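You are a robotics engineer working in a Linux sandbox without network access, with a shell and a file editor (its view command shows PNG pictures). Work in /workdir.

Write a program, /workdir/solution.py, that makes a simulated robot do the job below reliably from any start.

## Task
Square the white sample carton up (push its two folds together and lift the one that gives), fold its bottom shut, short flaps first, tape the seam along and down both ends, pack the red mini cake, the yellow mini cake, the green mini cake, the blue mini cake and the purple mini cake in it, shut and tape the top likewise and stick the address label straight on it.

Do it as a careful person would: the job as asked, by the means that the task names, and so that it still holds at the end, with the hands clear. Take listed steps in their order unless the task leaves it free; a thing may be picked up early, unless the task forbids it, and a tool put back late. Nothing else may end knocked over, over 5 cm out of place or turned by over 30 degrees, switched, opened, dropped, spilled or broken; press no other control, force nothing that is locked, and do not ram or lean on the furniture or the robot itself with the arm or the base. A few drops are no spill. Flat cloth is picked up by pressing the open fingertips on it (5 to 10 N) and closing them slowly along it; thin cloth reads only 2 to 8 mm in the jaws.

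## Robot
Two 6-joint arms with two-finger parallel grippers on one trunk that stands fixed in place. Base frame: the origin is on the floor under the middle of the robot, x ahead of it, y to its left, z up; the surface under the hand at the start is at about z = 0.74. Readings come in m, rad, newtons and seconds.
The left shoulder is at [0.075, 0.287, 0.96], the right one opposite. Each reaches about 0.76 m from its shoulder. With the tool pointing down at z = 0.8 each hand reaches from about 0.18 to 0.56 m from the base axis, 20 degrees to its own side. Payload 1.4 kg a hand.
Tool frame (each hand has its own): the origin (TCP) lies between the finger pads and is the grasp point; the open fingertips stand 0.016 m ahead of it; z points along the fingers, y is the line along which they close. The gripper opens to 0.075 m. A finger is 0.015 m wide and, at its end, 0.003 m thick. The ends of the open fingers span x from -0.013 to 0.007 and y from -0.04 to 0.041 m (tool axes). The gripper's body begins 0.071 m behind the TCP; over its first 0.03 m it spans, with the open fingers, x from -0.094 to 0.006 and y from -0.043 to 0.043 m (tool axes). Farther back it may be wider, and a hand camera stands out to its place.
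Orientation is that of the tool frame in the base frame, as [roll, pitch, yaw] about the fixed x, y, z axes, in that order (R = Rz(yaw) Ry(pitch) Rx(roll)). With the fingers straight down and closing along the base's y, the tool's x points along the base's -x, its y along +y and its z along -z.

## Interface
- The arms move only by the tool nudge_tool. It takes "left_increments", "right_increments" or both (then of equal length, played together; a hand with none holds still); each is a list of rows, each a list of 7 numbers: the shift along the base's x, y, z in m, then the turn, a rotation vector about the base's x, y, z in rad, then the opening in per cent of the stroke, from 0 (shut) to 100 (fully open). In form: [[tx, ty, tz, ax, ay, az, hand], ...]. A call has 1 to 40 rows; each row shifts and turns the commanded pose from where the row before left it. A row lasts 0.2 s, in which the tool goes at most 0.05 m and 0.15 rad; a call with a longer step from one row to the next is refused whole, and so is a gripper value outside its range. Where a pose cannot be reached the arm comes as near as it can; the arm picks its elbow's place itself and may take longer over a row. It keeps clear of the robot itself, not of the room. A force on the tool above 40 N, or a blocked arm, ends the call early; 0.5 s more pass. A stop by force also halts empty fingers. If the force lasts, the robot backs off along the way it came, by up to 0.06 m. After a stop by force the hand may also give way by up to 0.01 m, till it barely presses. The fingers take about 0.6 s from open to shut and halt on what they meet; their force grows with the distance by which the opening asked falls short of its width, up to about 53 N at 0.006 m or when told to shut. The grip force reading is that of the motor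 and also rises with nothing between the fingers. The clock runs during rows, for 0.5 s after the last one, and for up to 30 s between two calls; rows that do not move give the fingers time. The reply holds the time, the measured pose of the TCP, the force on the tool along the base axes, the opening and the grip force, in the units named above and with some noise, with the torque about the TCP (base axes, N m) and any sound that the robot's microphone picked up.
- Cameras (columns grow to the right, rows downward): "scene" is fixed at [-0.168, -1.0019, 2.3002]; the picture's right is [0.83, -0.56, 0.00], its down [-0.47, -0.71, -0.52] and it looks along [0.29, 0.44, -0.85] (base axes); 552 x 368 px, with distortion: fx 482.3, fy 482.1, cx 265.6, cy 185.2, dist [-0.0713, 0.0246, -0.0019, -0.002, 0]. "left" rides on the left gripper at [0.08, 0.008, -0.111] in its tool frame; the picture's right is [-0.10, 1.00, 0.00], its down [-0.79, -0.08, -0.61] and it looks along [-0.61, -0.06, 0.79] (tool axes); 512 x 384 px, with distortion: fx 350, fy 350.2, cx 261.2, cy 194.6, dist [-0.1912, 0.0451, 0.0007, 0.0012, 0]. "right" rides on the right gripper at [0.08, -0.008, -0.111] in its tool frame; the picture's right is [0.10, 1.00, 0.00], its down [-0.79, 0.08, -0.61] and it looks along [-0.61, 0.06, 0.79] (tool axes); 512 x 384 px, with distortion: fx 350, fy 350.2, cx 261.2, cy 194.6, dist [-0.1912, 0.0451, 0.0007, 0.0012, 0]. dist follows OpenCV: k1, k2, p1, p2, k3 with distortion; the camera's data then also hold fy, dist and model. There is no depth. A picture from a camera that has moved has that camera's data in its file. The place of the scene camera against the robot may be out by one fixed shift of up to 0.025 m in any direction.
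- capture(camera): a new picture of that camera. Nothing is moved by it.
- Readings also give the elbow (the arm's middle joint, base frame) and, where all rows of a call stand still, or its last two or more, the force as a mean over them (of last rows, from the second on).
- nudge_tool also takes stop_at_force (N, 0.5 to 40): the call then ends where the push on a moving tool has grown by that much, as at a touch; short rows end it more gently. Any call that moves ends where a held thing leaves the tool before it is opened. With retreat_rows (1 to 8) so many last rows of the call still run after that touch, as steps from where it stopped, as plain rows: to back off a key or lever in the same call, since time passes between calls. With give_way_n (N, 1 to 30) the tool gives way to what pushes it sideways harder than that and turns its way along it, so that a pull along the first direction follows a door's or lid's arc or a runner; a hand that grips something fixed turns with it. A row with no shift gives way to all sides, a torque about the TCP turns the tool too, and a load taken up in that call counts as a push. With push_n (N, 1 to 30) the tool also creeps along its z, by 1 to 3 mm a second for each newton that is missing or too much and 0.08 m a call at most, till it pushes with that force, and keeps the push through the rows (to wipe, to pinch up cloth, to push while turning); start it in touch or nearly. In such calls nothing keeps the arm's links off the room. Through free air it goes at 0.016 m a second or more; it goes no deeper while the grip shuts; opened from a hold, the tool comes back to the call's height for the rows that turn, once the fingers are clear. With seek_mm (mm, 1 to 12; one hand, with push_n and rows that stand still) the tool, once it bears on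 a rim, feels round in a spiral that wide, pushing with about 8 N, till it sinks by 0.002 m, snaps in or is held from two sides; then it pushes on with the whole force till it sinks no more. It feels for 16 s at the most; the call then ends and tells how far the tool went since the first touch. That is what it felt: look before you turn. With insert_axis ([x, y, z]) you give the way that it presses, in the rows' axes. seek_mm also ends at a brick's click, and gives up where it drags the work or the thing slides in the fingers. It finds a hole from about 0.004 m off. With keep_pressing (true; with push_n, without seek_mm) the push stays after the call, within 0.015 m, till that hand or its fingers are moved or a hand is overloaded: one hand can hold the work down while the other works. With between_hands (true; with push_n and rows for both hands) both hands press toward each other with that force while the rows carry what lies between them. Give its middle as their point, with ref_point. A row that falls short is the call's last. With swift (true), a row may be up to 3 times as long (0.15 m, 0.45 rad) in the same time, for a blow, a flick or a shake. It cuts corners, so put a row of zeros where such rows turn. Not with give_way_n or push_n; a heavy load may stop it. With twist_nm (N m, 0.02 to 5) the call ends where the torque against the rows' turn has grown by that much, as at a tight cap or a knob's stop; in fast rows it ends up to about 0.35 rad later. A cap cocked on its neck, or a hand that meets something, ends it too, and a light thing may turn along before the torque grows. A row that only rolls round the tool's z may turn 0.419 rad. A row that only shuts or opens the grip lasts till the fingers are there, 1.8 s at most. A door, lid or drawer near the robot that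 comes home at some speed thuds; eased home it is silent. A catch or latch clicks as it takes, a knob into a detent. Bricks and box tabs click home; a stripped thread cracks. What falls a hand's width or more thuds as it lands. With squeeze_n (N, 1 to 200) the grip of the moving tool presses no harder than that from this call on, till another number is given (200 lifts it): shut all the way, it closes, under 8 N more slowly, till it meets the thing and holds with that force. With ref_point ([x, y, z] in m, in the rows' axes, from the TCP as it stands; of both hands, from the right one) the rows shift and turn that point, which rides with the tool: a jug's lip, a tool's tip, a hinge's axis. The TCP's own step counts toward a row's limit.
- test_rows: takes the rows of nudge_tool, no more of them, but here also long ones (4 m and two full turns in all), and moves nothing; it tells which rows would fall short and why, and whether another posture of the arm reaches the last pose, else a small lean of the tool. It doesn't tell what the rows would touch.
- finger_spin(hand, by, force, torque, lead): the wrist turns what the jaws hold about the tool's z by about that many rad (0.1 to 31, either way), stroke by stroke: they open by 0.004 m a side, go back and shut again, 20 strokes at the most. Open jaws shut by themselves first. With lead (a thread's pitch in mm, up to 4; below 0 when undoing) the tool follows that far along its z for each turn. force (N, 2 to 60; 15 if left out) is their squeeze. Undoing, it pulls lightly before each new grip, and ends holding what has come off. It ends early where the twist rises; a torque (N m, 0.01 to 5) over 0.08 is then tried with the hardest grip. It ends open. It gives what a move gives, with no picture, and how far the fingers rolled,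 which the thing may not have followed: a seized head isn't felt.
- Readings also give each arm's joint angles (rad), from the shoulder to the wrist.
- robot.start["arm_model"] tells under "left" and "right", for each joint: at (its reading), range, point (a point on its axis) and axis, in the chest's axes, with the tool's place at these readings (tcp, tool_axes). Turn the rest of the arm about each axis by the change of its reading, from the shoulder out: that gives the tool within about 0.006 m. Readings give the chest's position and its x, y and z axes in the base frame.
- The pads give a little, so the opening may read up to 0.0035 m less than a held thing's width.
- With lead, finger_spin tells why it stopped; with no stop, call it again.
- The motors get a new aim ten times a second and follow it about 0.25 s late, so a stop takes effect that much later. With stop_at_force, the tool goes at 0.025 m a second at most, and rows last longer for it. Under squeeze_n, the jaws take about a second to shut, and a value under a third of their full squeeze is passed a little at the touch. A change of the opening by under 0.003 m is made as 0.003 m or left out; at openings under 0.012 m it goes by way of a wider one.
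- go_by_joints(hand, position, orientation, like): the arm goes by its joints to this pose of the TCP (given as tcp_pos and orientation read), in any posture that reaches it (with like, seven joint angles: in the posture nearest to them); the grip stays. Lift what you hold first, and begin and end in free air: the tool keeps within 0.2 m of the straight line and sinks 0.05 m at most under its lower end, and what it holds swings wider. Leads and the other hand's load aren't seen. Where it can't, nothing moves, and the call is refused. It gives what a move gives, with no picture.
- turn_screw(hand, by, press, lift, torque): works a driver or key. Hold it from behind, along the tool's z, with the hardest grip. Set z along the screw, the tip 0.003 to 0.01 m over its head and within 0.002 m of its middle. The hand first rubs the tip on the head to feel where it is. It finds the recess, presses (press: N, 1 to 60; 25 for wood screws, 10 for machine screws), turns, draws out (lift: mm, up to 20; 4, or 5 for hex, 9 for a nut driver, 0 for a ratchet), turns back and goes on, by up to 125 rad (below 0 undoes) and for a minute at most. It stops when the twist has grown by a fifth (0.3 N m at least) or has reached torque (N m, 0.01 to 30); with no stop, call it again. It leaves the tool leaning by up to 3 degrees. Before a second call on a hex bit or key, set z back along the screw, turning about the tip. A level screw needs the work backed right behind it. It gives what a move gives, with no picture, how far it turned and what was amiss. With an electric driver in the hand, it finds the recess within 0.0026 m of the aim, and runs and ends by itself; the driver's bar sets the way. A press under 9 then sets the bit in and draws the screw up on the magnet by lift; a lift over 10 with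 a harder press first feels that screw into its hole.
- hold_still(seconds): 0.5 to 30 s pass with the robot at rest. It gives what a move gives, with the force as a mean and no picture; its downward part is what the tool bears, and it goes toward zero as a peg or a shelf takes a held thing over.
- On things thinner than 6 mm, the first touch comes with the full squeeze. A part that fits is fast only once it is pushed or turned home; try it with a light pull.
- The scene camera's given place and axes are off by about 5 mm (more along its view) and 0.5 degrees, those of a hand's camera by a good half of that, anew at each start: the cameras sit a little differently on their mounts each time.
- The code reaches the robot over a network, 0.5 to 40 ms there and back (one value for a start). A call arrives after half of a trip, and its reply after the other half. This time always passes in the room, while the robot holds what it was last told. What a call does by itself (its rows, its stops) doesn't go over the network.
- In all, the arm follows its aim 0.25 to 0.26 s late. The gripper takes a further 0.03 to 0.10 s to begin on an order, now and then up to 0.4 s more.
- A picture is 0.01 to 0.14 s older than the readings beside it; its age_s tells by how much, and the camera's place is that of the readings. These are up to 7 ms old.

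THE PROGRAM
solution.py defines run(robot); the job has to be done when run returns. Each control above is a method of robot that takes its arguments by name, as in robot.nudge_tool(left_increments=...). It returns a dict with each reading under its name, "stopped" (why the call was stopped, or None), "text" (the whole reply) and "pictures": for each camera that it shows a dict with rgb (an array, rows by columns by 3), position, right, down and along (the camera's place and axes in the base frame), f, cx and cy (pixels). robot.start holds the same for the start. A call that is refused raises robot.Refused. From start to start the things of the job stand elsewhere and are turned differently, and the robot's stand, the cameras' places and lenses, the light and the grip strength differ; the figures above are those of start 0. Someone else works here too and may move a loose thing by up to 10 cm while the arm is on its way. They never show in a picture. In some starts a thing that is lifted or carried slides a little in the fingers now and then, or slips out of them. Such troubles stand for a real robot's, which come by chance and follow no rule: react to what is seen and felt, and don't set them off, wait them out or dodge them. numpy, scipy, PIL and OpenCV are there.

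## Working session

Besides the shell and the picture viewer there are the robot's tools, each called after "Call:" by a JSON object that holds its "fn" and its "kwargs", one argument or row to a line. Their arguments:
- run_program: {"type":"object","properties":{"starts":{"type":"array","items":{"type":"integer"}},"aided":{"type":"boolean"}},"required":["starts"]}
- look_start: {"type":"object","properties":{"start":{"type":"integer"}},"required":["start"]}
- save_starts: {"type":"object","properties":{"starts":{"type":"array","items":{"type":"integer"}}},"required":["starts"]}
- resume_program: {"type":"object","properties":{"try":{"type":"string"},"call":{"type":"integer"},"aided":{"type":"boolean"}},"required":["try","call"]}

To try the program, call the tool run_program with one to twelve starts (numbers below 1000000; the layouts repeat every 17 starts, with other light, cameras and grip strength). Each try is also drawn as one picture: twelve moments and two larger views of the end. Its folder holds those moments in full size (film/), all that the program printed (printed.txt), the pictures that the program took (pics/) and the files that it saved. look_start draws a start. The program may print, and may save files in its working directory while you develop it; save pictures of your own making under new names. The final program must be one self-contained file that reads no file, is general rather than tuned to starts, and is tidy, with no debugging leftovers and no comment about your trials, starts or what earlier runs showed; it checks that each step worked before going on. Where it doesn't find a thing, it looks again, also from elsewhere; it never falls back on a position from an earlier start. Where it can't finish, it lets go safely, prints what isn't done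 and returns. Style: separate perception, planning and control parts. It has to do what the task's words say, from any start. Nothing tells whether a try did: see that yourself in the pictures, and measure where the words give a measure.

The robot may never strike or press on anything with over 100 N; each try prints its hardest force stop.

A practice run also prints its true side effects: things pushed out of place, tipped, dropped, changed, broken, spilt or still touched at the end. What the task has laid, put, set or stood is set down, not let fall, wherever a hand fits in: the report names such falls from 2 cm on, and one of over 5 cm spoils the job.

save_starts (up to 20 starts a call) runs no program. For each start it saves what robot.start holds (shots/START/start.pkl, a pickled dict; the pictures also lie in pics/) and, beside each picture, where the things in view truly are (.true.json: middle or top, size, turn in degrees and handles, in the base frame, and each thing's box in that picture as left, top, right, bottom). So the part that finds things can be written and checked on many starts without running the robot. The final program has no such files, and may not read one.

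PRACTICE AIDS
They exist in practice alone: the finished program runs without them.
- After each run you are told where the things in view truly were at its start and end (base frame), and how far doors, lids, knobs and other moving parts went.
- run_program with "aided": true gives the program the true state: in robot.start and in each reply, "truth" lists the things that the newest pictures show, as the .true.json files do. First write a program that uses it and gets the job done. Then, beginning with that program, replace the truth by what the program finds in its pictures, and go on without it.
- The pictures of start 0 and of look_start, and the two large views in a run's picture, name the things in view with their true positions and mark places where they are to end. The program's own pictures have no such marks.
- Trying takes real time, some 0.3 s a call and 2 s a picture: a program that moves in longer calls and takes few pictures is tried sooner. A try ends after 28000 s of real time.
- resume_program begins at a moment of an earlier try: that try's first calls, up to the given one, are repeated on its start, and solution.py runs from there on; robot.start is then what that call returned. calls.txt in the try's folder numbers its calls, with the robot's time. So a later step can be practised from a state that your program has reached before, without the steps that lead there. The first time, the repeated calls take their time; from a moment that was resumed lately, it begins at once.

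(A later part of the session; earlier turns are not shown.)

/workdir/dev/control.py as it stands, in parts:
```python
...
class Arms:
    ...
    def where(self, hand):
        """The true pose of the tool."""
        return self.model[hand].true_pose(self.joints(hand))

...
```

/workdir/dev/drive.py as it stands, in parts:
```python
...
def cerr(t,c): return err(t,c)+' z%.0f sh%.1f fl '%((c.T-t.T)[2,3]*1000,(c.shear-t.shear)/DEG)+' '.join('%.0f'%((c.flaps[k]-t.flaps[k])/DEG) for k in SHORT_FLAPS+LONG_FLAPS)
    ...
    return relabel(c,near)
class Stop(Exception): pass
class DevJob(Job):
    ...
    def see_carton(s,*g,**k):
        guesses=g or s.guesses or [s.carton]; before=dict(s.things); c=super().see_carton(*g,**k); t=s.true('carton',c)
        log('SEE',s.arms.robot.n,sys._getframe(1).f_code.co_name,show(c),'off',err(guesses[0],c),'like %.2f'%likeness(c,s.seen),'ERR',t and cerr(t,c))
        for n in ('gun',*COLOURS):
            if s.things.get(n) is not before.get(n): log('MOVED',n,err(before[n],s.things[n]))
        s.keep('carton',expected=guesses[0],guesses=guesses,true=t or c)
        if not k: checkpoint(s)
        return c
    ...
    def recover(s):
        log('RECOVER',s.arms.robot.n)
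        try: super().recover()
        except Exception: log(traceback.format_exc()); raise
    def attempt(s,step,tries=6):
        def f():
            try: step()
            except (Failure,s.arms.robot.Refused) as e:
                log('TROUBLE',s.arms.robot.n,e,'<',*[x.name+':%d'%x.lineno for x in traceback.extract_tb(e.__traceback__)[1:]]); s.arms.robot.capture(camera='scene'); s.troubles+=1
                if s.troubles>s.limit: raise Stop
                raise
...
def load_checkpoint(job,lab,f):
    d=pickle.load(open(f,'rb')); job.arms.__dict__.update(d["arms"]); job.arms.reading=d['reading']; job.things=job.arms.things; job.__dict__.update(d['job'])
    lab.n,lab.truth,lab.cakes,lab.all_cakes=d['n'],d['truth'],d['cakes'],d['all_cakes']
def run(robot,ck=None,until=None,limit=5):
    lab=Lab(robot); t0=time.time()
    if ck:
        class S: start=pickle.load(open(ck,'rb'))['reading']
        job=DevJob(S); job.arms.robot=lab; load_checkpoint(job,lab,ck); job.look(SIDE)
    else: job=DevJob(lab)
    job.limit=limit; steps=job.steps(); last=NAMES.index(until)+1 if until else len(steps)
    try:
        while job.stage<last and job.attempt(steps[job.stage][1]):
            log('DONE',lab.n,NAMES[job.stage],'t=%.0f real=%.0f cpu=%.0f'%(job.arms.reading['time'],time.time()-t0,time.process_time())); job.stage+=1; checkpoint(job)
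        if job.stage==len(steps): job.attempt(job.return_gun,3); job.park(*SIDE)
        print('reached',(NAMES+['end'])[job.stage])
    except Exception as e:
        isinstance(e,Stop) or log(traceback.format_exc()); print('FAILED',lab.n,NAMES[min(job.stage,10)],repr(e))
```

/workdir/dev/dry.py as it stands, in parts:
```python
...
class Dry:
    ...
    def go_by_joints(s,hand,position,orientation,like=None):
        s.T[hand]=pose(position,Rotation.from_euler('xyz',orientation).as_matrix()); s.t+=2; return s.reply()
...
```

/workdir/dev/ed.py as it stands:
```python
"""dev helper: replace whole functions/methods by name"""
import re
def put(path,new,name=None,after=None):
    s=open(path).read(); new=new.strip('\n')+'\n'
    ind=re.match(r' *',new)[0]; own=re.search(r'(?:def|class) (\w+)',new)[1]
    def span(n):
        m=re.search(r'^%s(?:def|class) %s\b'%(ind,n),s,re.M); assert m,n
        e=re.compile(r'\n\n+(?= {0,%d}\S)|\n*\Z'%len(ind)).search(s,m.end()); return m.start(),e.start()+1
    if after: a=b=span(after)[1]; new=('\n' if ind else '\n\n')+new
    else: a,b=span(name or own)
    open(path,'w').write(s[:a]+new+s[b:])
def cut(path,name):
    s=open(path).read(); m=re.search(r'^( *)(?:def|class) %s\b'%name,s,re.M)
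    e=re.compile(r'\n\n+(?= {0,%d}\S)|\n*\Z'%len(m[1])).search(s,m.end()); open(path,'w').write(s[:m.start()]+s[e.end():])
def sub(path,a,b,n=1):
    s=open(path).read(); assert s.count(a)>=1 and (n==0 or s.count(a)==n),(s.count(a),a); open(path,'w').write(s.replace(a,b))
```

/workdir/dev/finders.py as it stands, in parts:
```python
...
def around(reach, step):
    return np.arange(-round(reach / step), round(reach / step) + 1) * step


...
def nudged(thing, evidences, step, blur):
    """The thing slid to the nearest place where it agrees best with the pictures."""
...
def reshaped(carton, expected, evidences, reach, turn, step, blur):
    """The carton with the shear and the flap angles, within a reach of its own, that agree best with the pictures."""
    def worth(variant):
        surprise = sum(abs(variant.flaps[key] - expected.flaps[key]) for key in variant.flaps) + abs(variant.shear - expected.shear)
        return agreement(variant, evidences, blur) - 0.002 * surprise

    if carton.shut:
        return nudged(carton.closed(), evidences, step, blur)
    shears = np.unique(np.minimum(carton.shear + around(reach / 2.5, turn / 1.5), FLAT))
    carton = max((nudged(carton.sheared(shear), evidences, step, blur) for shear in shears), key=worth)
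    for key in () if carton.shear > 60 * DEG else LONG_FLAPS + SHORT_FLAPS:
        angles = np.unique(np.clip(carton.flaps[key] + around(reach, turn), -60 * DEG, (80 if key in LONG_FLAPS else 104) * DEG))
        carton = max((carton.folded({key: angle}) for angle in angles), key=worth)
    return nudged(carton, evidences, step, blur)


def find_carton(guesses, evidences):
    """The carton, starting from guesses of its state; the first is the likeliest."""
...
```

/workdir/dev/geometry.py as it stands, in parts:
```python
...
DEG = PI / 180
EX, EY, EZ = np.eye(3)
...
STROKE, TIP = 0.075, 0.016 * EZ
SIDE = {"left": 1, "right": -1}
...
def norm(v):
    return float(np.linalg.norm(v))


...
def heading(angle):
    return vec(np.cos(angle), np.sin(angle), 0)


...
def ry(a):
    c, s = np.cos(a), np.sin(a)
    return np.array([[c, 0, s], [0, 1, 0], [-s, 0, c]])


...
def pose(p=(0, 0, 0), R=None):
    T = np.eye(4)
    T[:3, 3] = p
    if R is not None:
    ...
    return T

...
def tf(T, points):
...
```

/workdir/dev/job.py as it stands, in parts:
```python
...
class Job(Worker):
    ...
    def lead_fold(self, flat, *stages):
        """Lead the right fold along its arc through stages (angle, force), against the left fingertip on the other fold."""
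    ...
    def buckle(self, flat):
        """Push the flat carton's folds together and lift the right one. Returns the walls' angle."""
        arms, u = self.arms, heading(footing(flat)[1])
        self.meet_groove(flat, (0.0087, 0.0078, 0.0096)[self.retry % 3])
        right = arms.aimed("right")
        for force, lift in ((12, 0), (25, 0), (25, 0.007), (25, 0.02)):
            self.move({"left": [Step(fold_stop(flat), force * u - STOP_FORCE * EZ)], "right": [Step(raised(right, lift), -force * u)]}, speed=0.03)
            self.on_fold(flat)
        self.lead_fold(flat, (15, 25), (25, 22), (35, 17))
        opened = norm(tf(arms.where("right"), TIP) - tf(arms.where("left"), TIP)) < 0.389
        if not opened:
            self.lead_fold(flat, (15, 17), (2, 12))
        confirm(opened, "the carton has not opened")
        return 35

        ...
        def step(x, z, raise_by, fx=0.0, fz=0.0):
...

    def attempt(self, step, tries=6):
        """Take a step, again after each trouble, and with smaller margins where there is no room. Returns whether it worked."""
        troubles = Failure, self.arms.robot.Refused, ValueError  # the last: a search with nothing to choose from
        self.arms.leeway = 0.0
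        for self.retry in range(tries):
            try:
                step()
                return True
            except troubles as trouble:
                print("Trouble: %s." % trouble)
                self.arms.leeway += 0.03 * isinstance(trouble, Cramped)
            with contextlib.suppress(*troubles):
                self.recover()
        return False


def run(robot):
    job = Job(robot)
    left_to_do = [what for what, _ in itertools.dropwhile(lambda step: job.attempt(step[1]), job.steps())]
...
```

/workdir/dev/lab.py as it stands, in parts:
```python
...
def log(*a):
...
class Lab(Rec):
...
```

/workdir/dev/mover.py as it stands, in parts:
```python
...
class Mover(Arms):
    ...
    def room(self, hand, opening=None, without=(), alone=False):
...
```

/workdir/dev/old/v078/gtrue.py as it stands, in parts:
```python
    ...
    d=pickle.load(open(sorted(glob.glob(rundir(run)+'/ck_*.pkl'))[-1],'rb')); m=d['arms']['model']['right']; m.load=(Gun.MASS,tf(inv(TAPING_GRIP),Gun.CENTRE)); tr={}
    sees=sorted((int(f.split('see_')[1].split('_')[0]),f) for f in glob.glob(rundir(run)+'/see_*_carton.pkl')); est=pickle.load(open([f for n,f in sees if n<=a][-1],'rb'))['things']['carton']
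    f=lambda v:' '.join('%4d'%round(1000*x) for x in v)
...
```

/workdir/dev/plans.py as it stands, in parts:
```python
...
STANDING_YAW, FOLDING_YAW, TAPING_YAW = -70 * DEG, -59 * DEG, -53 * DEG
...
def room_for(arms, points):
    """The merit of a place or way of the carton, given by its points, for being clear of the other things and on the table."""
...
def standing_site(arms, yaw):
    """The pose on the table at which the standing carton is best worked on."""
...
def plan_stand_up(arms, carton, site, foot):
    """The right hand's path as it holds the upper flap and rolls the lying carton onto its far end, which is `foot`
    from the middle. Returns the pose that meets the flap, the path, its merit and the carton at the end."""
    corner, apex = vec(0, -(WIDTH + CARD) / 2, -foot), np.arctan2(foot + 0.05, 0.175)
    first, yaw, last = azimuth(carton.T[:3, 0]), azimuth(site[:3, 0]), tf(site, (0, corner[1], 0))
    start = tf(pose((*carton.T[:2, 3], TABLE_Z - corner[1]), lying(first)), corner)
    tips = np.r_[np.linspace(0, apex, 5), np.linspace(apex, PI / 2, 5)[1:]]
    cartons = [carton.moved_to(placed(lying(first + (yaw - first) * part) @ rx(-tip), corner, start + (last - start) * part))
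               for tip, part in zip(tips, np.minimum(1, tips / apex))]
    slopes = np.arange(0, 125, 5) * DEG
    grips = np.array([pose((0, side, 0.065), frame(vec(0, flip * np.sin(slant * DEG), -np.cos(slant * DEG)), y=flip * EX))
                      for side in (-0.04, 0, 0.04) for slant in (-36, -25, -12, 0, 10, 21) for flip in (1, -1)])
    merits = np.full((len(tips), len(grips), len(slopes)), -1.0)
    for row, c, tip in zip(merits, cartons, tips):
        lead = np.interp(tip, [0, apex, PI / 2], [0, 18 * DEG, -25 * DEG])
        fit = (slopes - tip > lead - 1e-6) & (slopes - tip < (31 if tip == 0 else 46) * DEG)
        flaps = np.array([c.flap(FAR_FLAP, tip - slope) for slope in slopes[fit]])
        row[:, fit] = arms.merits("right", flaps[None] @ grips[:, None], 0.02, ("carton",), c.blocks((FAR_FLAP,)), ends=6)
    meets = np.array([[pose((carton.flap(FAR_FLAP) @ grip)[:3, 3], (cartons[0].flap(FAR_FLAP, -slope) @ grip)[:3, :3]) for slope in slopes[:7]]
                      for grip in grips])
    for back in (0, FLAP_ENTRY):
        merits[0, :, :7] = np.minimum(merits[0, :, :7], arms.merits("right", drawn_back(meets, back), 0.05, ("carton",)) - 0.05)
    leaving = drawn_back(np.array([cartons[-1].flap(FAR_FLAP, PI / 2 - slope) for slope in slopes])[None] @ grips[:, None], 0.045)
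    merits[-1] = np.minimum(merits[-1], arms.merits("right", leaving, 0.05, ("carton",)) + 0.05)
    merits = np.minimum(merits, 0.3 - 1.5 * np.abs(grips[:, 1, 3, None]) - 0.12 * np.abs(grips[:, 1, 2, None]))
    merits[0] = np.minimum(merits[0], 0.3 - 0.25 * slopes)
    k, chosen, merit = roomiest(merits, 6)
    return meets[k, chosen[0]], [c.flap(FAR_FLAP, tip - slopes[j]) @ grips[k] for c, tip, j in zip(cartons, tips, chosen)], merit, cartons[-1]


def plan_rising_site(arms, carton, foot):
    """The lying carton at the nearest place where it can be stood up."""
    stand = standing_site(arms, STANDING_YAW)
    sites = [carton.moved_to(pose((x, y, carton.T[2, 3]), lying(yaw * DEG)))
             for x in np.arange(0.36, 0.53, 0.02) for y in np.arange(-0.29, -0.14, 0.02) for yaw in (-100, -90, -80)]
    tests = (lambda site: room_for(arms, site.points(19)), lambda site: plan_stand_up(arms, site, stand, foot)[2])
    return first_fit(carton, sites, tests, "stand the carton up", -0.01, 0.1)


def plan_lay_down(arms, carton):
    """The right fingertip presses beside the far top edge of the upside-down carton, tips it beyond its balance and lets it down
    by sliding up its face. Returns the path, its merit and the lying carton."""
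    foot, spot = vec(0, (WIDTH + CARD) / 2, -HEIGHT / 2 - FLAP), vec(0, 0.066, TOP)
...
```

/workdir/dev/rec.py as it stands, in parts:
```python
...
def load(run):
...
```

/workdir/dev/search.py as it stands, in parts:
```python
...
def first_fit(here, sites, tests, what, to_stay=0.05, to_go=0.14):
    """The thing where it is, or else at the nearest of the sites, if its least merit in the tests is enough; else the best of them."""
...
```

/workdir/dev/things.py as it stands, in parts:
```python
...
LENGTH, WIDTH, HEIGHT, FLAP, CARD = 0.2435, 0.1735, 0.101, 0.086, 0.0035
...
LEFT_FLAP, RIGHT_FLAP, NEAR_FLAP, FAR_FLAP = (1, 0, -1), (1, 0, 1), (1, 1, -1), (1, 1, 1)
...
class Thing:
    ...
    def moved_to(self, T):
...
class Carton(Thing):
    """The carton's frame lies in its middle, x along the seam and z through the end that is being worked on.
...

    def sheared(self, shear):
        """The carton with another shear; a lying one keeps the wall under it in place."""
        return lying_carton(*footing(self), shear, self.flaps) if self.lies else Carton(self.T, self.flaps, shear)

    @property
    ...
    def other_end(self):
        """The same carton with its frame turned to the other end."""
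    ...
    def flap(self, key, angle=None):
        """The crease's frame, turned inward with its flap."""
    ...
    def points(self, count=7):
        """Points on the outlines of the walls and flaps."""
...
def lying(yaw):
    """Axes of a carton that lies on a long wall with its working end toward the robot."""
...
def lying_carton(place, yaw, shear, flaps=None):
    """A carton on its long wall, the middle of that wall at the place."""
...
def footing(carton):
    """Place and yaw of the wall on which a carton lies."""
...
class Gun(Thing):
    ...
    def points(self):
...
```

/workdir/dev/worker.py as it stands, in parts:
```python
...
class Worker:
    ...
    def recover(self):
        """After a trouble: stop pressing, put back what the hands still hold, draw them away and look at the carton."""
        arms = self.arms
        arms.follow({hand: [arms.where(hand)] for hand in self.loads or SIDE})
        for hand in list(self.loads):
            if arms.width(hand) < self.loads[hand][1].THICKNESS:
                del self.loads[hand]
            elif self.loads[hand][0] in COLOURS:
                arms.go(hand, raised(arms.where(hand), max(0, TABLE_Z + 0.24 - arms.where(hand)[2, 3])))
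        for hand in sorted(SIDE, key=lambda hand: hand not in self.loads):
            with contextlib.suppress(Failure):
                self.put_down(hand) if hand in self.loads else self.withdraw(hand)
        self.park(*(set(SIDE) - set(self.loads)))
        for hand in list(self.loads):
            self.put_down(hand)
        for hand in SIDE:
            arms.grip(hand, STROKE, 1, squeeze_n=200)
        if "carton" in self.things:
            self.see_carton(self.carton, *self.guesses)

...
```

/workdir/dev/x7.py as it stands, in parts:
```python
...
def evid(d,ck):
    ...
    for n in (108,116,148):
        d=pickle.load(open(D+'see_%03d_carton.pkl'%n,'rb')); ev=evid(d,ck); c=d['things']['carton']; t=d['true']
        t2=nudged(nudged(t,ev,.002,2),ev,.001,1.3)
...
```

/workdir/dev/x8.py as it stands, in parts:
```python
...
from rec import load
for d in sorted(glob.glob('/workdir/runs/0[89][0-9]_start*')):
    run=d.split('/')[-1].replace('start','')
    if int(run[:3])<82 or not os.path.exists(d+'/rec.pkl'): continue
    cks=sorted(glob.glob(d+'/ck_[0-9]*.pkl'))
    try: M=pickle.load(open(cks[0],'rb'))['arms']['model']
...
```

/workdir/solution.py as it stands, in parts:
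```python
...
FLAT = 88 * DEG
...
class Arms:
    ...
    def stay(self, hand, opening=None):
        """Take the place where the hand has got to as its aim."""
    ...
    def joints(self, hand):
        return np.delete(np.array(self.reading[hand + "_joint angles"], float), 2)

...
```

```bash
cd /workdir/dev; cat > /tmp/e1.py <<'E'
from ed import *
sub('job.py','''        self.lead_fold(flat, (15, 25), (25, 22), (35, 17))
        opened = norm(tf(arms.where("right"), TIP) - tf(arms.where("left"), TIP)) < 0.389
''','''        flat_span = span()
        self.lead_fold(flat, (15, 25), (25, 22), (35, 17))
        opened = span() < flat_span - 0.003
''')
sub('job.py','''        """Push the flat carton's folds together and lift the right one. Returns the walls' angle."""
''','''        """Push the flat carton's folds together and lift the right one; they come nearer as it opens. Returns the walls' angle."""
        def span():
            return norm(tf(arms.where("right"), TIP) - tf(arms.where("left"), TIP))

''')
put('job.py','''
    def attempt(self, step, tries=6):
        """Take a step, again after each trouble, and with smaller margins where there is no room. Returns whether it worked.
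        Whatever the trouble is, the hands let go and draw back."""
        self.arms.leeway = 0.0
        for self.retry in range(tries):
            try:
                step()
                return True
            except Exception as trouble:
                print("Trouble: %s." % trouble)
                self.arms.leeway += 0.03 * isinstance(trouble, Cramped)
            try:
                self.recover()
            except Exception as trouble:
                print("Trouble in drawing back: %s." % trouble)
        return False
''')
sub('plans.py','''    return meets[k, chosen[0]], [c.flap(FAR_FLAP, tip - slopes[j]) @ grips[k] for c, tip, j in zip(cartons, tips, chosen)], merit, cartons[-1]
''','''    path = [c.flap(FAR_FLAP, tip - slopes[j]) @ grips[k] for c, tip, j in zip(cartons, tips, chosen)]
    return meets[k, min(chosen[0], 6)], path, merit, cartons[-1]
''')
put('plans.py','''
def plan_rising_site(arms, carton, foot):
    """The lying carton at the nearest place where it can be stood up. While both its ends are open, a drag to the side would shear it."""
    stand = standing_site(arms, STANDING_YAW)
    if carton.other_end().shut:
        sites = [pose((x, y, carton.T[2, 3]), lying(yaw * DEG))
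                 for x in np.arange(0.36, 0.53, 0.02) for y in np.arange(-0.29, -0.14, 0.02) for yaw in (-100, -90, -80)]
    else:
        sites = [carton.T @ pose(shift * EZ, ry(turn)) for shift in around(0.08, 0.008) for turn in around(21 * DEG, 7 * DEG)]
    tests = (lambda site: room_for(arms, site.points(19)), lambda site: plan_stand_up(arms, site, stand, foot)[2])
    return first_fit(carton, [carton.moved_to(site) for site in sites], tests, "stand the carton up", -0.01, 0.1)
''')
sub('things.py','''    def sheared(self, shear):
        """The carton with another shear; a lying one keeps the wall under it in place."""
        return lying_carton(*footing(self), shear, self.flaps) if self.lies else Carton(self.T, self.flaps, shear)
''','''    def sheared(self, shear, from_above=False):
        """The carton with another shear. A lying one keeps its lower wall in place or, as seen from above, its upper one."""
        if not self.lies:
            return Carton(self.T, self.flaps, shear)
        place, yaw = footing(self)
        return lying_carton(place + from_above * WIDTH * (np.sin(self.shear) - np.sin(shear)) * heading(yaw)[:2], yaw, shear, self.flaps)
''')
sub('finders.py','''    carton = max((nudged(carton.sheared(shear), evidences, step, blur) for shear in shears), key=worth)
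''','''    variants = [carton.sheared(shear, from_above) for shear in shears for from_above in {False, carton.lies}]
    carton = max((nudged(variant, evidences, step, blur) for variant in variants), key=worth)
''')
E
./py /tmp/e1.py; grep -n "^def separation" -A6 things.py geometry.py; sed -n '/^def plan_lay_down/,/^def /p' plans.py; sed -n '/^class Feeder/,/^class /p' things.py
sed -i 's/^class Stop(Exception)/class Stop(BaseException)/; s/    except Exception as e:\n        isinstance(e,Stop)/X/' drive.py; python - <<'E'
s=open('/workdir/dev/drive.py').read()
s=s.replace("    except Exception as e:\n        isinstance(e,Stop)","    except (Exception,Stop) as e:\n        isinstance(e,Stop)").replace("except (Failure,s.arms.robot.Refused) as e:","except Exception as e:")
open('/workdir/dev/drive.py','w').write(s)
E
cat > x10.py <<'E'
"""refit all recorded lying cartons: old (logged) against new"""
from x7 import *
part=int(sys.argv[1]); k=0
for D in sorted(glob.glob('/workdir/runs/0[89][0-9]_start*'))[::-1]:
    if int(D.split('/')[-1][:3])<87: continue
    cks=sorted(glob.glob(D+'/ck_[0-9]*.pkl'))
    if not cks: continue
    ck=pickle.load(open(cks[0],'rb'))
    for f in sorted(glob.glob(D+'/see_*_carton.pkl')):
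        d=pickle.load(open(f,'rb')); t=d['true']; old=d['things']['carton']
        if not t.lies or t is old: continue
        odd=abs(old.shear-t.shear)>2.5*DEG or 6*DEG<abs(t.shear)<84*DEG; k+=1
        if not (odd or k%5==0) or (k//5 if not odd else k)%2!=part: continue
        ev=evid(d,ck); c=find_carton(d['guesses'],ev)
        print('odd' if odd else '   ',f[14:].replace('start','').replace('_carton.pkl',''),'true %.0f y%.2f'%(t.shear/DEG,t.T[2,1]),'| old',cerr(t,old).split(' fl')[0],'| new',cerr(t,c),flush=True)
E
export OMP_NUM_THREADS=1 OPENBLAS_NUM_THREADS=1; (./py x10.py 0 > /tmp/o0 & ./py x10.py 1 > /tmp/o1; wait); cat /tmp/o0 /tmp/o1 | sort | grep "^odd"; cat /tmp/o0 /tmp/o1 | grep -v "^odd" | awk -F'|' '{split($2,a," "); split($3,b," "); sub("sh","",a[6]); sub("sh","",b[6]); n++; for(i=2;i<=6;i++) if(i!=5){sa[i]+=a[i]^2; sb[i]+=b[i]^2; if(a[i]^2>ma[i])ma[i]=a[i]^2; if(b[i]^2>mb[i])mb[i]=b[i]^2}} END{print n; for(i=2;i<=6;i++) if(i!=5) print i, sqrt(sa[i]/n), sqrt(sb[i]/n), sqrt(ma[i]), sqrt(mb[i])}'
```

```text
things.py:319:def separation(a, b):
things.py-320-    """How far apart two places of a thing are, with turns counted in."""
things.py-321-    return norm(a.middle - b.middle) + 0.1 * norm(difference(a.T, b.T)[3:])
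things.py-322-
things.py-323-
things.py-324-def stands_at(thing, site, distance, angle):
things.py-325-    off = difference(thing.T, site)
def plan_lay_down(arms, carton):
    """The right fingertip presses beside the far top edge of the upside-down carton, tips it beyond its balance and lets it down
    by sliding up its face. Returns the path, its merit and the lying carton."""
    foot, spot = vec(0, (WIDTH + CARD) / 2, -HEIGHT / 2 - FLAP), vec(0, 0.066, TOP)
    cartons = [carton.moved_to(carton.T @ placed(rx(-tip * DEG), foot, foot)) for tip in (0, 12, 24, 35, 46, 56, 64, 90)]
    points = [c.at(*spot) for c in cartons[:5]]
    poses = poses_at(points + [points[-1] + rise * EZ for rise in (0.03, 0.06, 0.11)], ATTITUDES)
    merits = [np.min([arms.merits("right", row, 0, ("carton",), c.blocks(), ends=6), -ATTITUDES[:, :, 2] @ c.T[:3, 2] - upright,
                      0.45 - (upright > 0) * np.abs(ATTITUDES[:, :, 0] @ c.T[:3, 2])], 0)
              for row, c, upright in zip(poses, cartons, (0.65, 0.6, 0.5, 0.3, 0.1, -1, -1, -1))]
    return (*smoothest(poses, merits), cartons[-1].other_end())


def plan_turning_site(arms, carton):
class Feeder(Thing):
    """The label feeder; its frame lies in the middle of the label, x from the free end inward."""
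    LABEL, OVERHANG, HEIGHT, MIDDLE = vec(0.114, 0.076), 0.025, 0.075, vec(0.02, 0, -0.02)

    def blocks(self):
        return [Block(self.T, (-0.033, 0.087), (-0.06, 0.06), (-self.HEIGHT, 0)), self.solids()[1]]

    def solids(self):
        return [Block(self.T, (-0.026, 0.081), (-0.058, 0.058), (-self.HEIGHT, -0.001), "black"),
                Block(self.T, (-0.057, 0.057), (-0.038, 0.038), (-0.0005, 0), "white")]


class Bench(Thing):
odd 087_289/see_128 true 20 y1.00 | old -0 0 0.1 z3 sh-7.0 | new 3 7 0.1 z-2 sh2.4 fl 2 -4 -6 0
odd 087_289/see_152 true 24 y1.00 | old 2 4 0.4 z-0 sh-0.0 | new 3 5 0.4 z-0 sh-0.0 fl 2 2 1 0
odd 087_295/see_362 true 0 y1.00 | old 4 -6 0.1 z-0 sh-4.1 | new 4 -6 0.1 z-0 sh-4.1 fl -2 0 3 -1
odd 088_306/see_114 true 20 y1.00 | old 1 -4 1.0 z2 sh-4.4 | new 2 3 0.6 z-1 sh0.9 fl 0 0 4 0
odd 088_306/see_122 true 25 y1.00 | old 2 2 0.2 z-1 sh0.3 | new 1 2 0.6 z-1 sh0.3 fl 0 0 0 2
odd 088_316/see_339 true 0 y1.00 | old -2 -5 0.5 z0 sh-2.7 | new -4 -2 0.2 z0 sh0.0 fl 0 0 -1 -1
odd 090_341/see_105 true 57 y1.00 | old -2 -34 -0.8 z26 sh-25.4 | new -1 -20 -0.8 z22 sh-21.4 fl 2 -8 2 0
odd 090_341/see_119 true 88 y1.00 | old 2 41 -2.2 z67 sh-54.7 | new 3 41 0.5 z69 sh-57.3 fl -2 -44 6 40
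odd 090_341/see_226 true 75 y0.97 | old 0 3 0.8 z-1 sh-143.1 | new -6 41 -1.1 z50 sh-59.1 fl 14 -40 9 32
odd 090_341/see_242 true 75 y0.97 | old -0 -1 -0.0 z-1 sh-143.1 | new -0 -1 -0.0 z-1 sh-143.1 fl 18 -56 9 10
odd 090_341/see_257 true 75 y0.97 | old -0 -1 -0.0 z-1 sh-143.1 | new -0 -1 -0.0 z-1 sh-143.1 fl 18 -58 11 10
odd 090_341/see_272 true 75 y0.97 | old -1 -1 -0.0 z-1 sh-143.1 | new -1 -1 -0.0 z-1 sh-143.1 fl 16 -60 11 10
odd 093_341/see_114 true 55 y1.00 | old 3 1 -0.2 z0 sh-1.1 | new 2 0 0.1 z-2 sh0.6 fl -4 -4 6 0
odd 093_341/see_141 true 57 y1.00 | old 4 3 0.3 z1 sh-1.5 | new 4 3 0.3 z1 sh-1.5 fl 0 0 -2 2
odd 093_341/see_216 true 58 y1.00 | old 3 3 0.3 z0 sh-1.5 | new 3 3 0.3 z0 sh-1.5 fl 0 0 0 2
odd 094_341/see_114 true 56 y1.00 | old 4 -1 -0.1 z-1 sh-0.0 | new 3 -0 0.3 z-1 sh0.3 fl -4 -6 0 2
odd 094_341/see_136 true 56 y1.00 | old 2 2 0.3 z1 sh-1.4 | new 2 2 0.3 z1 sh-1.4 fl 0 0 2 2
odd 094_341/see_163 true 56 y1.00 | old 2 2 -0.3 z-0 sh-0.8 | new 2 2 0.1 z-0 sh-0.8 fl 0 2 -0 0
odd 095_341/see_114 true 55 y1.00 | old 3 2 -0.2 z0 sh-1.1 | new 3 1 -0.2 z0 sh-1.1 fl 0 0 0 2
odd 095_341/see_185 true 12 y1.00 | old 3 -0 0.1 z0 sh-0.9 | new 3 -0 0.1 z0 sh-0.9 fl -2 0 0 0
odd 096_357/see_129 true 20 y1.00 | old -1 -6 -0.3 z3 sh-6.9 | new 2 2 0.5 z-0 sh-0.2 fl 0 0 2 0
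odd 096_357/see_137 true 24 y1.00 | old 3 2 0.5 z-0 sh-0.2 | new 2 2 0.5 z-0 sh-0.2 fl 2 0 -12 0
odd 096_357/see_149 true 29 y1.00 | old 3 3 0.3 z-1 sh0.5 | new 3 3 0.3 z-1 sh0.5 fl 2 0 0 0
odd 096_363/see_341 true -0 y1.00 | old -2 -8 -0.8 z0 sh-3.8 | new -3 -2 -0.4 z0 sh0.2 fl 0 -2 1 -1
odd 099_391/see_108 true -0 y1.00 | old 2 -3 0.6 z-0 sh-3.5 | new 2 -3 0.6 z-0 sh-3.5 fl 0 -2 0 0
odd 099_391/see_116 true 21 y1.00 | old 7 -42 1.7 z3 sh-34.0 | new 3 4 0.5 z-1 sh0.6 fl 0 2 -2 0
odd 099_391/see_124 true 24 y1.00 | old 17 -66 0.4 z-1 sh-49.8 | new 17 -66 0.8 z-1 sh-49.8 fl -4 2 4 0
odd 099_391/see_132 true 27 y1.00 | old 16 -73 1.0 z-2 sh-54.6 | new 20 -86 -0.1 z-5 sh-58.6 fl 8 -2 -0 -4
odd 099_391/see_148 true 27 y1.00 | old 16 -74 0.3 z-1 sh-53.3 | new 16 -74 0.3 z-1 sh-53.3 fl 0 4 6 -2
odd 099_391/see_163 true 27 y1.00 | old 16 -73 0.7 z-1 sh-53.3 | new 16 -73 0.7 z-1 sh-53.3 fl 0 4 8 0
odd 099_391/see_178 true 27 y1.00 | old 16 -73 0.7 z-1 sh-53.3 | new 16 -73 0.7 z-1 sh-53.3 fl 0 4 8 0
odd 099_391/see_193 true 27 y1.00 | old 16 -73 0.4 z-1 sh-53.3 | new 16 -73 0.4 z-1 sh-53.3 fl -4 4 6 0
odd 099_391/see_208 true 27 y1.00 | old 16 -73 0.7 z-1 sh-53.3 | new 16 -73 0.7 z-1 sh-53.3 fl -4 4 4 0
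55
2 4.30433 4.33799 23 23
3 2.11058 2.12346 5 5
4 2.08126 2.07969 14.3 14.3
6 0.946957 1.05063 1.4 2.7
```

```bash
cd /workdir/dev; cat > /tmp/e2.py <<'E'
from ed import *
sub('finders.py','''    variants = [carton.sheared(shear, from_above) for shear in shears for from_above in {False, carton.lies}]
''','''    variants = [carton.sheared(shear) for shear in shears]
    if carton.lies and abs(carton.shear) < 60 * DEG:  # its upper wall shows best, and stands as high for a lean to either side
        variants += [carton.sheared(shear, from_above=True) for shear in (*shears, -carton.shear)]
''')
E
./py /tmp/e2.py
printf "import sys\nsys.path.insert(0,'/workdir/dev')\nimport peek\ndef run(robot): peek.run(robot)\n" > ../solution.py;  export OMP_NUM_THREADS=1 OPENBLAS_NUM_THREADS=1; (./py x10.py 0 > /tmp/o0 ; ./py x10.py 1 > /tmp/o1) >/dev/null 2>&1 &
```

```text
(no output)
```

Call:
{"fn": "resume_program", "kwargs": {
  "try": "098_start391",
  "call": 144,
  "aided": true
}}

```text
start 391: the program ran to its end; ended at 227 s after 3 calls; force stops 0; side effects: so carton right is still touched; so carton left is still touched; picture: runs/102_start391/film.png
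truly, at the start (base frame, m): white sample carton middle [0.352, -0.234, 0.742], turned -110.0 degrees; mini cake middle [0.302, 0.277, 0.76], turned -38.0 degrees; white sample carton inside top [0.311, -0.218, 0.828], turned -110.0 degrees; mini cake middle [0.262, 0.041, 0.76], turned -45.0 degrees; mini cake middle [0.376, -0.052, 0.76], turned 84.0 degrees; mini cake middle [0.437, 0.163, 0.76], turned -39.0 degrees; mini cake middle [0.333, 0.132, 0.76], turned -127.0 degrees; address label middle [0.555, -0.042, 0.815], turned -113.0 degrees; white sample carton left wall middle [0.365, -0.201, 0.749], turned to 2.0 degrees (shut 90.0, open 0.0); white sample carton left bottom flap middle [0.28, -0.17, 0.749], turned to 0.0 degrees (shut 90.0, open 0.0); white sample carton front bottom flap middle [0.264, -0.201, 0.742], turned to 0.0 degrees (shut 90.0, open 0.0); white sample carton left top flap middle [0.449, -0.232, 0.749], turned to 0.0 degrees (shut 90.0, open 0.0); white sample carton front top flap middle [0.44, -0.267, 0.742], turned to 0.0 degrees (shut 90.0, open 0.0); white sample carton back wall middle [0.293, -0.393, 0.752], turned to 178.0 degrees (shut 90.0, open 0.0); white sample carton back bottom flap middle [0.205, -0.36, 0.752], turned to 0.0 degrees (shut 90.0, open 0.0); label feeder middle [0.579, -0.052, 0.777], turned -113.0 degrees
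truly, at the end (base frame, m): white sample carton middle [0.358, -0.141, 0.825], turned -78.0 degrees; mini cake middle [0.302, 0.277, 0.76], turned -38.0 degrees; mini cake middle [0.262, 0.041, 0.76], turned -45.0 degrees; mini cake middle [0.245, 0.123, 0.76], turned 114.0 degrees; mini cake middle [0.437, 0.163, 0.76], turned -39.0 degrees; mini cake middle [0.333, 0.132, 0.76], turned -127.0 degrees; address label middle [0.555, -0.042, 0.815], turned -113.0 degrees; white sample carton right wall middle [0.4, -0.323, 0.842], turned to 50.3 degrees (shut 90.0, open 0.0); white sample carton left wall middle [0.349, -0.096, 0.909], turned to 50.3 degrees (shut 90.0, open 0.0); white sample carton right bottom flap middle [0.312, -0.343, 0.843], turned to -0.1 degrees (shut 90.0, open 0.0); white sample carton back wall middle [0.391, -0.278, 0.926], turned to 129.7 degrees (shut 90.0, open 0.0); white sample carton left top flap middle [0.437, -0.076, 0.907], turned to 0.1 degrees (shut 90.0, open 0.0); white sample carton left bottom flap middle [0.262, -0.116, 0.911], turned to 0.1 degrees (shut 90.0, open 0.0); white sample carton back top flap middle [0.483, -0.257, 0.924], turned to 0.1 degrees (shut 90.0, open 0.0); white sample carton back bottom flap middle [0.3, -0.299, 0.927], turned to 0.1 degrees (shut 90.0, open 0.0); white sample carton front top flap middle [0.449, -0.12, 0.824], turned to 0.4 degrees (shut 90.0, open 0.0)
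truly, parts that move: white sample carton left wall turns from 90 (shut) to 0 (open) degrees: 2 at the start, 2 to 64.8 on the way, 50.3 at the end; white sample carton left bottom flap turns from 90 (shut) to 0 (open) degrees: 0 at the start, 0 to 0.1 on the way, 0.1 at the end; white sample carton front bottom flap turns from 90 (shut) to 0 (open) degrees: 0 at the start, 0 to 0.5 on the way, 0.4 at the end; white sample carton left top flap turns from 90 (shut) to 0 (open) degrees: 0 at the start, 0 to 0.1 on the way, 0.1 at the end; white sample carton front top flap turns from 90 (shut) to 0 (open) degrees: 0 at the start, 0 to 0.4 on the way, 0.4 at the end; white sample carton back wall turns from 90 (shut) to 0 (open) degrees: 178 at the start, 115.2 to 178 on the way, 129.7 at the end; white sample carton back bottom flap turns from 90 (shut) to 0 (open) degrees: 0 at the start, 0 to 0.1 on the way, 0.1 at the end; white sample carton right wall turns from 90 (shut) to 0 (open) degrees: 52 at the start, 46.1 to 64.8 on the way, 50.3 at the end
left [-134.825    0.508  108.046] z [ 0.511 -0.026 -0.859] F [-1.  0. -4.]
right [243.723  11.987  95.146] z [-0.51   0.058 -0.858] F [ 4.  3. -1.]
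[0.358, -0.141, 0.825] -78.0 {'right wall': 50.3, 'left wall': 50.3, 'back wall': 129.7}
```

```bash
cd /workdir/dev; cat /tmp/o0 /tmp/o1 | sort | grep "^odd" | grep "099_\|090_"; cat /tmp/o0 /tmp/o1 | wc -l; cat > /tmp/e3.py <<'E'
from ed import *
sub('worker.py','''        for hand in sorted(SIDE, key=lambda hand: hand not in self.loads):
''','''        for hand in sorted(SIDE, key=lambda hand: (hand not in self.loads, -arms.where(hand)[2, 3])):
''')
sub('worker.py','''        """After a trouble: stop pressing, put back what the hands still hold, draw them away and look at the carton."""
''','''        """After a trouble: stop pressing, put back what the hands still hold, draw them away and look at the carton.
        The higher hand leaves first, since the lower one would lift what is wedged between them."""
''')
E
./py /tmp/e3.py; grep -n "self.aim\b\|self.aim\[\|self.goal\|self.bias" control.py mover.py; sed -n '/    def where/,/    def width/p' control.py; cat xp.py; cat lab.py | head -40
```

```text
odd 090_341/see_119 true 88 y1.00 | old 2 41 -2.2 z67 sh-54.7 | new 3 41 0.5 z69 sh-57.3 fl -2 -44 6 40
odd 090_341/see_242 true 75 y0.97 | old -0 -1 -0.0 z-1 sh-143.1 | new -0 -1 -0.0 z-1 sh-143.1 fl 18 -56 9 10
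odd 090_341/see_272 true 75 y0.97 | old -1 -1 -0.0 z-1 sh-143.1 | new -1 -1 -0.0 z-1 sh-143.1 fl 16 -60 11 10
odd 099_391/see_116 true 21 y1.00 | old 7 -42 1.7 z3 sh-34.0 | new 3 4 0.5 z-1 sh0.6 fl 0 2 -2 0
odd 099_391/see_132 true 27 y1.00 | old 16 -73 1.0 z-2 sh-54.6 | new 20 -86 -0.1 z-5 sh-58.6 fl 8 -2 -0 -4
odd 099_391/see_163 true 27 y1.00 | old 16 -73 0.7 z-1 sh-53.3 | new 16 -73 0.7 z-1 sh-53.3 fl 0 4 8 0
odd 099_391/see_193 true 27 y1.00 | old 16 -73 0.4 z-1 sh-53.3 | new 16 -73 0.4 z-1 sh-53.3 fl -4 4 6 0
44
control.py:18:        self.aim, self.goal, self.bias = {}, {}, {hand: np.zeros(3) for hand in SIDE}
control.py:26:        self.aim[hand] = self.read_pose(hand)
control.py:27:        self.goal[hand] = Step(self.where(hand), opening=self.goal[hand].opening if opening is None else opening)
control.py:32:            self.goal[hand].T = models[hand].true_pose(inverse(hand, self.aim[hand]))
control.py:45:        return self.goal[hand].T
control.py:73:        commands = {hand: [(self.aim[hand], None)] for hand in steps}
control.py:97:                    rows.append(difference(self.aim[hand], T).tolist() + [100 * min(1, max(0, step.opening / STROKE))])
control.py:98:                    self.aim[hand], self.goal[hand] = T, step
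control.py:105:                    self.aim[hand], self.goal[hand] = commands[hand][first + int(short[1]) - 1]
control.py:107:                        self.barred[hand].append(inverse(hand, self.aim[hand]))
control.py:114:        paths = {hand: [self.goal[hand]] + [s if isinstance(s, Step) else Step(s) for s in list(path) + [path[-1]] * (count - len(path))]
control.py:142:            along, self.bias[hand] = self.postures_along(hand, postures), np.zeros(3)
control.py:143:            start, end = self.goal[hand].opening, (opening or {}).get(hand, self.goal[hand].opening)
control.py:152:        self.aim[hand], self.goal[hand] = T, goal or Step(self.model[hand].true_pose(q), opening=self.goal[hand].opening)
control.py:160:        step = self.goal[hand].toward(self.goal[hand], 0)
control.py:181:                self.bias[hand] = self.bias[hand] @ np.transpose(free) @ free
control.py:182:            paths = {**{hand: [step.shifted(self.bias[hand]) for step in steps] for hand, steps in leg.items()}, **(meanwhile or {})}
control.py:190:                self.bias[hand] = np.clip(self.bias[hand] + gain * (short @ np.transpose(free)) @ free, -0.03, 0.03)
mover.py:31:        return np.vstack([hand_balls(hand, self.goal[hand].opening if opening is None else opening), self.held[hand]])
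mover.py:41:        return arm_balls(self.model[hand], self.joints(hand), hand_balls(hand, self.goal[hand].opening))
mover.py:71:        return self.room(hand, max(self.goal[hand].opening, opening)).route(self.posture(hand), q, shunned)
mover.py:75:        opening = {hand: self.goal[hand].opening if opening is None else opening[hand] if isinstance(opening, dict) else opening for hand in targets}
mover.py:95:                self.jump(hand, inverse(hand, self.aim[hand]), self.goal[hand])
    def where(self, hand):
        """The true pose of the tool."""
        return self.model[hand].true_pose(self.joints(hand))

    def aimed(self, hand):
        return self.goal[hand].T

    def width(self, hand):
from dbg import *
def begin(robot,pattern):
    ck=sorted(glob.glob('/workdir/runs/'+pattern))[-1]
    lab=Lab(robot); Truth(lab,int(os.getcwd().split('start')[-1])%17).install()
    class S: start=pickle.load(open(ck,'rb'))['reading']
    job=Job(S); job.arms.robot=lab; load_checkpoint(job,lab,ck); return job,lab
"""dev harness: recording, truth, checkpoints"""
import pickle, json, os, sys, traceback
from survey import *
from rec import Rec, rundir, load
np.set_printoptions(precision=3,suppress=True,linewidth=200)
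LOG=[None]
def log(*a):
    if LOG[0] is None: LOG[0]=open('log.txt','w')
    print(*a,file=LOG[0],flush=True)
class Lab(Rec):
    def __init__(s,robot):
        s.truth={}; s.cakes=[]; s.all_cakes={}; super().__init__(robot)
    def dump(s,name,kw,r):
        super().dump(name,kw,r)
        for l in r.get('text','').split('\n'):
            if l and not l.startswith(('left_','right_','time','chest','taken','stops so far')) and 'joints allow' not in l: log('TEXT',s.n,l)
        ck=[t for t in r.get('truth',[]) if t['name']=='mini cake']
        if ck: s.cakes=ck
        s.all_cakes.update({tuple(np.round(t['centre'],2)):t for t in ck})
        for t in r.get('truth',[]): t['n']=s.n
        if r.get('heard'): log('HEARD',s.n,r['heard'])
        s.now={t['name'].replace('white sample ','').replace('carton ',''):t for t in r.get('truth',[])}
        s.truth.update(s.now)
    def angles(s):
        return ' '.join('%s=%.1f'%(''.join(w[0] if w!='back' else 'k' for w in k.split()),t['now']) for k,t in sorted(s.now.items()) if 'now' in t and (t['now']!=0 or 'wall' in k))
    def state(s):
        c=s.now.get('carton',{})
        return '[%d] %s %s yaw %s tilt %s'%(s.n,s.angles(),c.get('centre'),c.get('yaw'),c.get('tilt'))
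def save(name,arms,**extra):
    r=arms.robot
    pickle.dump(dict(n=r.n,model=arms.model,aim=arms.aim,goal=arms.goal,truth=r.truth,cakes=r.cakes,reading={k:v for k,v in arms.reading.items() if k!='pictures'},extra=extra),open('ck_%s.pkl'%name,'wb'))
    print('ck',name,r.n); log('ck',name,r.n)
def restore(robot,run,name):
    r=Lab(robot)
    if name=='survey':
        a=Arms(r); v,sc,m=pickle.load(open(rundir(run)+'/survey.pkl','rb')); a.aim={h:forward(h,PARK[h]) for h in SIDE}; a.adopt(m); r.n=51
        for _,_,_,x in load(run)[:53]:
            r.truth.update({t['name'].replace('white sample ','').replace('carton ',''):t for t in x.get('truth',[])})
        return r,a,{}
    d=pickle.load(open(rundir(run)+'/ck_%s.pkl'%name,'rb'))
```

```bash
cd /workdir/dev; ls -l /tmp/o0 /tmp/o1; pgrep -f x10.py; pkill -f x10.py; export OMP_NUM_THREADS=1 OPENBLAS_NUM_THREADS=1; (./py x10.py 0 > /tmp/o0 & ./py x10.py 1 > /tmp/o1; wait); cat /tmp/o0 /tmp/o1 | sort | grep "^odd" | sed 's/ fl .*//'; cat /tmp/o0 /tmp/o1 | grep -v "^odd" | awk -F'|' '{split($2,a," "); split($3,b," "); sub("sh","",a[6]); sub("sh","",b[6]); n++; for(i=2;i<=6;i++) if(i!=5){sa[i]+=a[i]^2; sb[i]+=b[i]^2; if(a[i]^2>ma[i])ma[i]=a[i]^2; if(b[i]^2>mb[i])mb[i]=b[i]^2}} END{print n; for(i=2;i<=6;i++) if(i!=5) print i, sqrt(sa[i]/n), sqrt(sb[i]/n), sqrt(ma[i]), sqrt(mb[i])}'; cat /tmp/o0 /tmp/o1 | grep "14.3"; sed -n 14,34p control.py
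```

```text
-rw-r--r-- 1 agent agent    0 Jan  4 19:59 /tmp/o0
-rw-r--r-- 1 agent agent 4308 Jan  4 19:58 /tmp/o1
8712
8714
odd 087_289/see_128 true 20 y1.00 | old -0 0 0.1 z3 sh-7.0 | new 3 7 0.1 z-2 sh2.4
odd 087_289/see_152 true 24 y1.00 | old 2 4 0.4 z-0 sh-0.0 | new 3 5 0.4 z-0 sh-0.0
odd 087_295/see_362 true 0 y1.00 | old 4 -6 0.1 z-0 sh-4.1 | new 4 -6 0.1 z-0 sh-4.1
odd 088_306/see_114 true 20 y1.00 | old 1 -4 1.0 z2 sh-4.4 | new 2 3 0.6 z-1 sh0.9
odd 088_306/see_122 true 25 y1.00 | old 2 2 0.2 z-1 sh0.3 | new 1 2 0.6 z-1 sh0.3
odd 088_316/see_339 true 0 y1.00 | old -2 -5 0.5 z0 sh-2.7 | new -4 -2 0.2 z0 sh0.0
odd 090_341/see_105 true 57 y1.00 | old -2 -34 -0.8 z26 sh-25.4 | new -1 -20 -0.8 z22 sh-21.4
odd 090_341/see_119 true 88 y1.00 | old 2 41 -2.2 z67 sh-54.7 | new 3 41 0.5 z69 sh-57.3
odd 090_341/see_226 true 75 y0.97 | old 0 3 0.8 z-1 sh-143.1 | new -6 41 -1.1 z50 sh-59.1
odd 090_341/see_242 true 75 y0.97 | old -0 -1 -0.0 z-1 sh-143.1 | new -0 -1 -0.0 z-1 sh-143.1
odd 090_341/see_257 true 75 y0.97 | old -0 -1 -0.0 z-1 sh-143.1 | new -0 -1 -0.0 z-1 sh-143.1
odd 090_341/see_272 true 75 y0.97 | old -1 -1 -0.0 z-1 sh-143.1 | new -1 -1 -0.0 z-1 sh-143.1
odd 093_341/see_114 true 55 y1.00 | old 3 1 -0.2 z0 sh-1.1 | new 2 0 0.1 z-2 sh0.6
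odd 093_341/see_141 true 57 y1.00 | old 4 3 0.3 z1 sh-1.5 | new 4 3 0.3 z1 sh-1.5
odd 093_341/see_216 true 58 y1.00 | old 3 3 0.3 z0 sh-1.5 | new 3 3 0.3 z0 sh-1.5
odd 094_341/see_114 true 56 y1.00 | old 4 -1 -0.1 z-1 sh-0.0 | new 3 -0 0.3 z-1 sh0.3
odd 094_341/see_136 true 56 y1.00 | old 2 2 0.3 z1 sh-1.4 | new 2 2 0.3 z1 sh-1.4
odd 094_341/see_163 true 56 y1.00 | old 2 2 -0.3 z-0 sh-0.8 | new 2 2 0.1 z-0 sh-0.8
odd 095_341/see_114 true 55 y1.00 | old 3 2 -0.2 z0 sh-1.1 | new 3 1 -0.2 z0 sh-1.1
odd 095_341/see_185 true 12 y1.00 | old 3 -0 0.1 z0 sh-0.9 | new 3 -0 0.1 z0 sh-0.9
odd 096_357/see_129 true 20 y1.00 | old -1 -6 -0.3 z3 sh-6.9 | new 2 2 0.5 z-0 sh-0.2
odd 096_357/see_137 true 24 y1.00 | old 3 2 0.5 z-0 sh-0.2 | new 2 2 0.5 z-0 sh-0.2
odd 096_357/see_149 true 29 y1.00 | old 3 3 0.3 z-1 sh0.5 | new 3 3 0.3 z-1 sh0.5
odd 096_363/see_341 true -0 y1.00 | old -2 -8 -0.8 z0 sh-3.8 | new -3 -2 -0.4 z0 sh0.2
odd 099_391/see_108 true -0 y1.00 | old 2 -3 0.6 z-0 sh-3.5 | new 2 -3 0.6 z-0 sh-3.5
odd 099_391/see_116 true 21 y1.00 | old 7 -42 1.7 z3 sh-34.0 | new 3 4 0.5 z-1 sh0.6
odd 099_391/see_124 true 24 y1.00 | old 17 -66 0.4 z-1 sh-49.8 | new 1 4 0.4 z-0 sh-0.5
odd 099_391/see_132 true 27 y1.00 | old 16 -73 1.0 z-2 sh-54.6 | new 1 4 0.3 z-1 sh0.1
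odd 099_391/see_148 true 27 y1.00 | old 16 -74 0.3 z-1 sh-53.3 | new 1 2 0.3 z-1 sh0.1
odd 099_391/see_163 true 27 y1.00 | old 16 -73 0.7 z-1 sh-53.3 | new 1 2 0.4 z-1 sh0.1
odd 099_391/see_178 true 27 y1.00 | old 16 -73 0.7 z-1 sh-53.3 | new 2 4 -0.0 z-2 sh1.4
odd 099_391/see_193 true 27 y1.00 | old 16 -73 0.4 z-1 sh-53.3 | new 1 2 -0.0 z-1 sh0.1
odd 099_391/see_208 true 27 y1.00 | old 16 -73 0.7 z-1 sh-53.3 | new 1 2 0.4 z-1 sh0.1
55
2 4.30433 4.31277 23 23
3 2.11058 2.17004 5 5
4 2.08126 2.08562 14.3 14.3
6 0.946957 1.05063 1.4 2.7
    088_307/see_059 true 88 y1.00 | old -23 2 -14.3 z-0 sh-1.3 | new -23 2 -14.3 z-0 sh-1.3 fl 0 0 0 0
    def __init__(self, robot):
        self.robot = robot
        self.reading = robot.start
        self.model = {hand: ArmModel(hand) for hand in SIDE}
        self.aim, self.goal, self.bias = {}, {}, {hand: np.zeros(3) for hand in SIDE}
        self.adrift = set()
        self.barred = {hand: [] for hand in SIDE}  # postures at which the robot has guarded its body
        for hand in SIDE:
            self.stay(hand, STROKE)

    def stay(self, hand, opening=None):
        """Take the place where the hand has got to as its aim."""
        self.aim[hand] = self.read_pose(hand)
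        self.goal[hand] = Step(self.where(hand), opening=self.goal[hand].opening if opening is None else opening)

    def adopt(self, models):
        self.model = models
        for hand in SIDE:
            self.goal[hand].T = models[hand].true_pose(inverse(hand, self.aim[hand]))

    def joints(self, hand):
```

```bash
cd /workdir/dev; cat > peek2.py <<'E'
from drive import *
def run(robot,ck='/workdir/runs/099_start391/ck_086_upend.pkl'):
    lab=Lab(robot)
    class S: start=pickle.load(open(ck,'rb'))['reading']
    job=DevJob(S); a=job.arms; a.robot=lab; load_checkpoint(job,lab,ck); a.reading=robot.start; lab.n=140
    for h in SIDE: a.stay(h,0)
    flat=lying_carton((.378,-.172),-79*DEG,FLAT); job.things['carton']=flat; job.guesses=[flat.sheared(s) for s in (0,45*DEG,FLAT)]
    def first(*g,**k):
        del job.see_carton
        for h in SIDE:
            r=lab.go_by_joints(hand=h,position=a.aim[h][:3,3].tolist(),orientation=Rotation.from_matrix(a.aim[h][:3,:3]).as_euler('xyz').tolist(),like=list(a.reading[h+'_joint angles']))
        return job.see_carton(*g,**k)
    job.see_carton=first; job.limit=3
    try: job.recover(); print(job.attempt(job.upend))
    except (Exception,Stop) as e: log(traceback.format_exc()); print('FAILED',repr(e))
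E
printf "import sys\nsys.path.insert(0,'/workdir/dev')\nimport peek2\ndef run(robot): peek2.run(robot)\n" > ../solution.py
```

```text
(no output)
```

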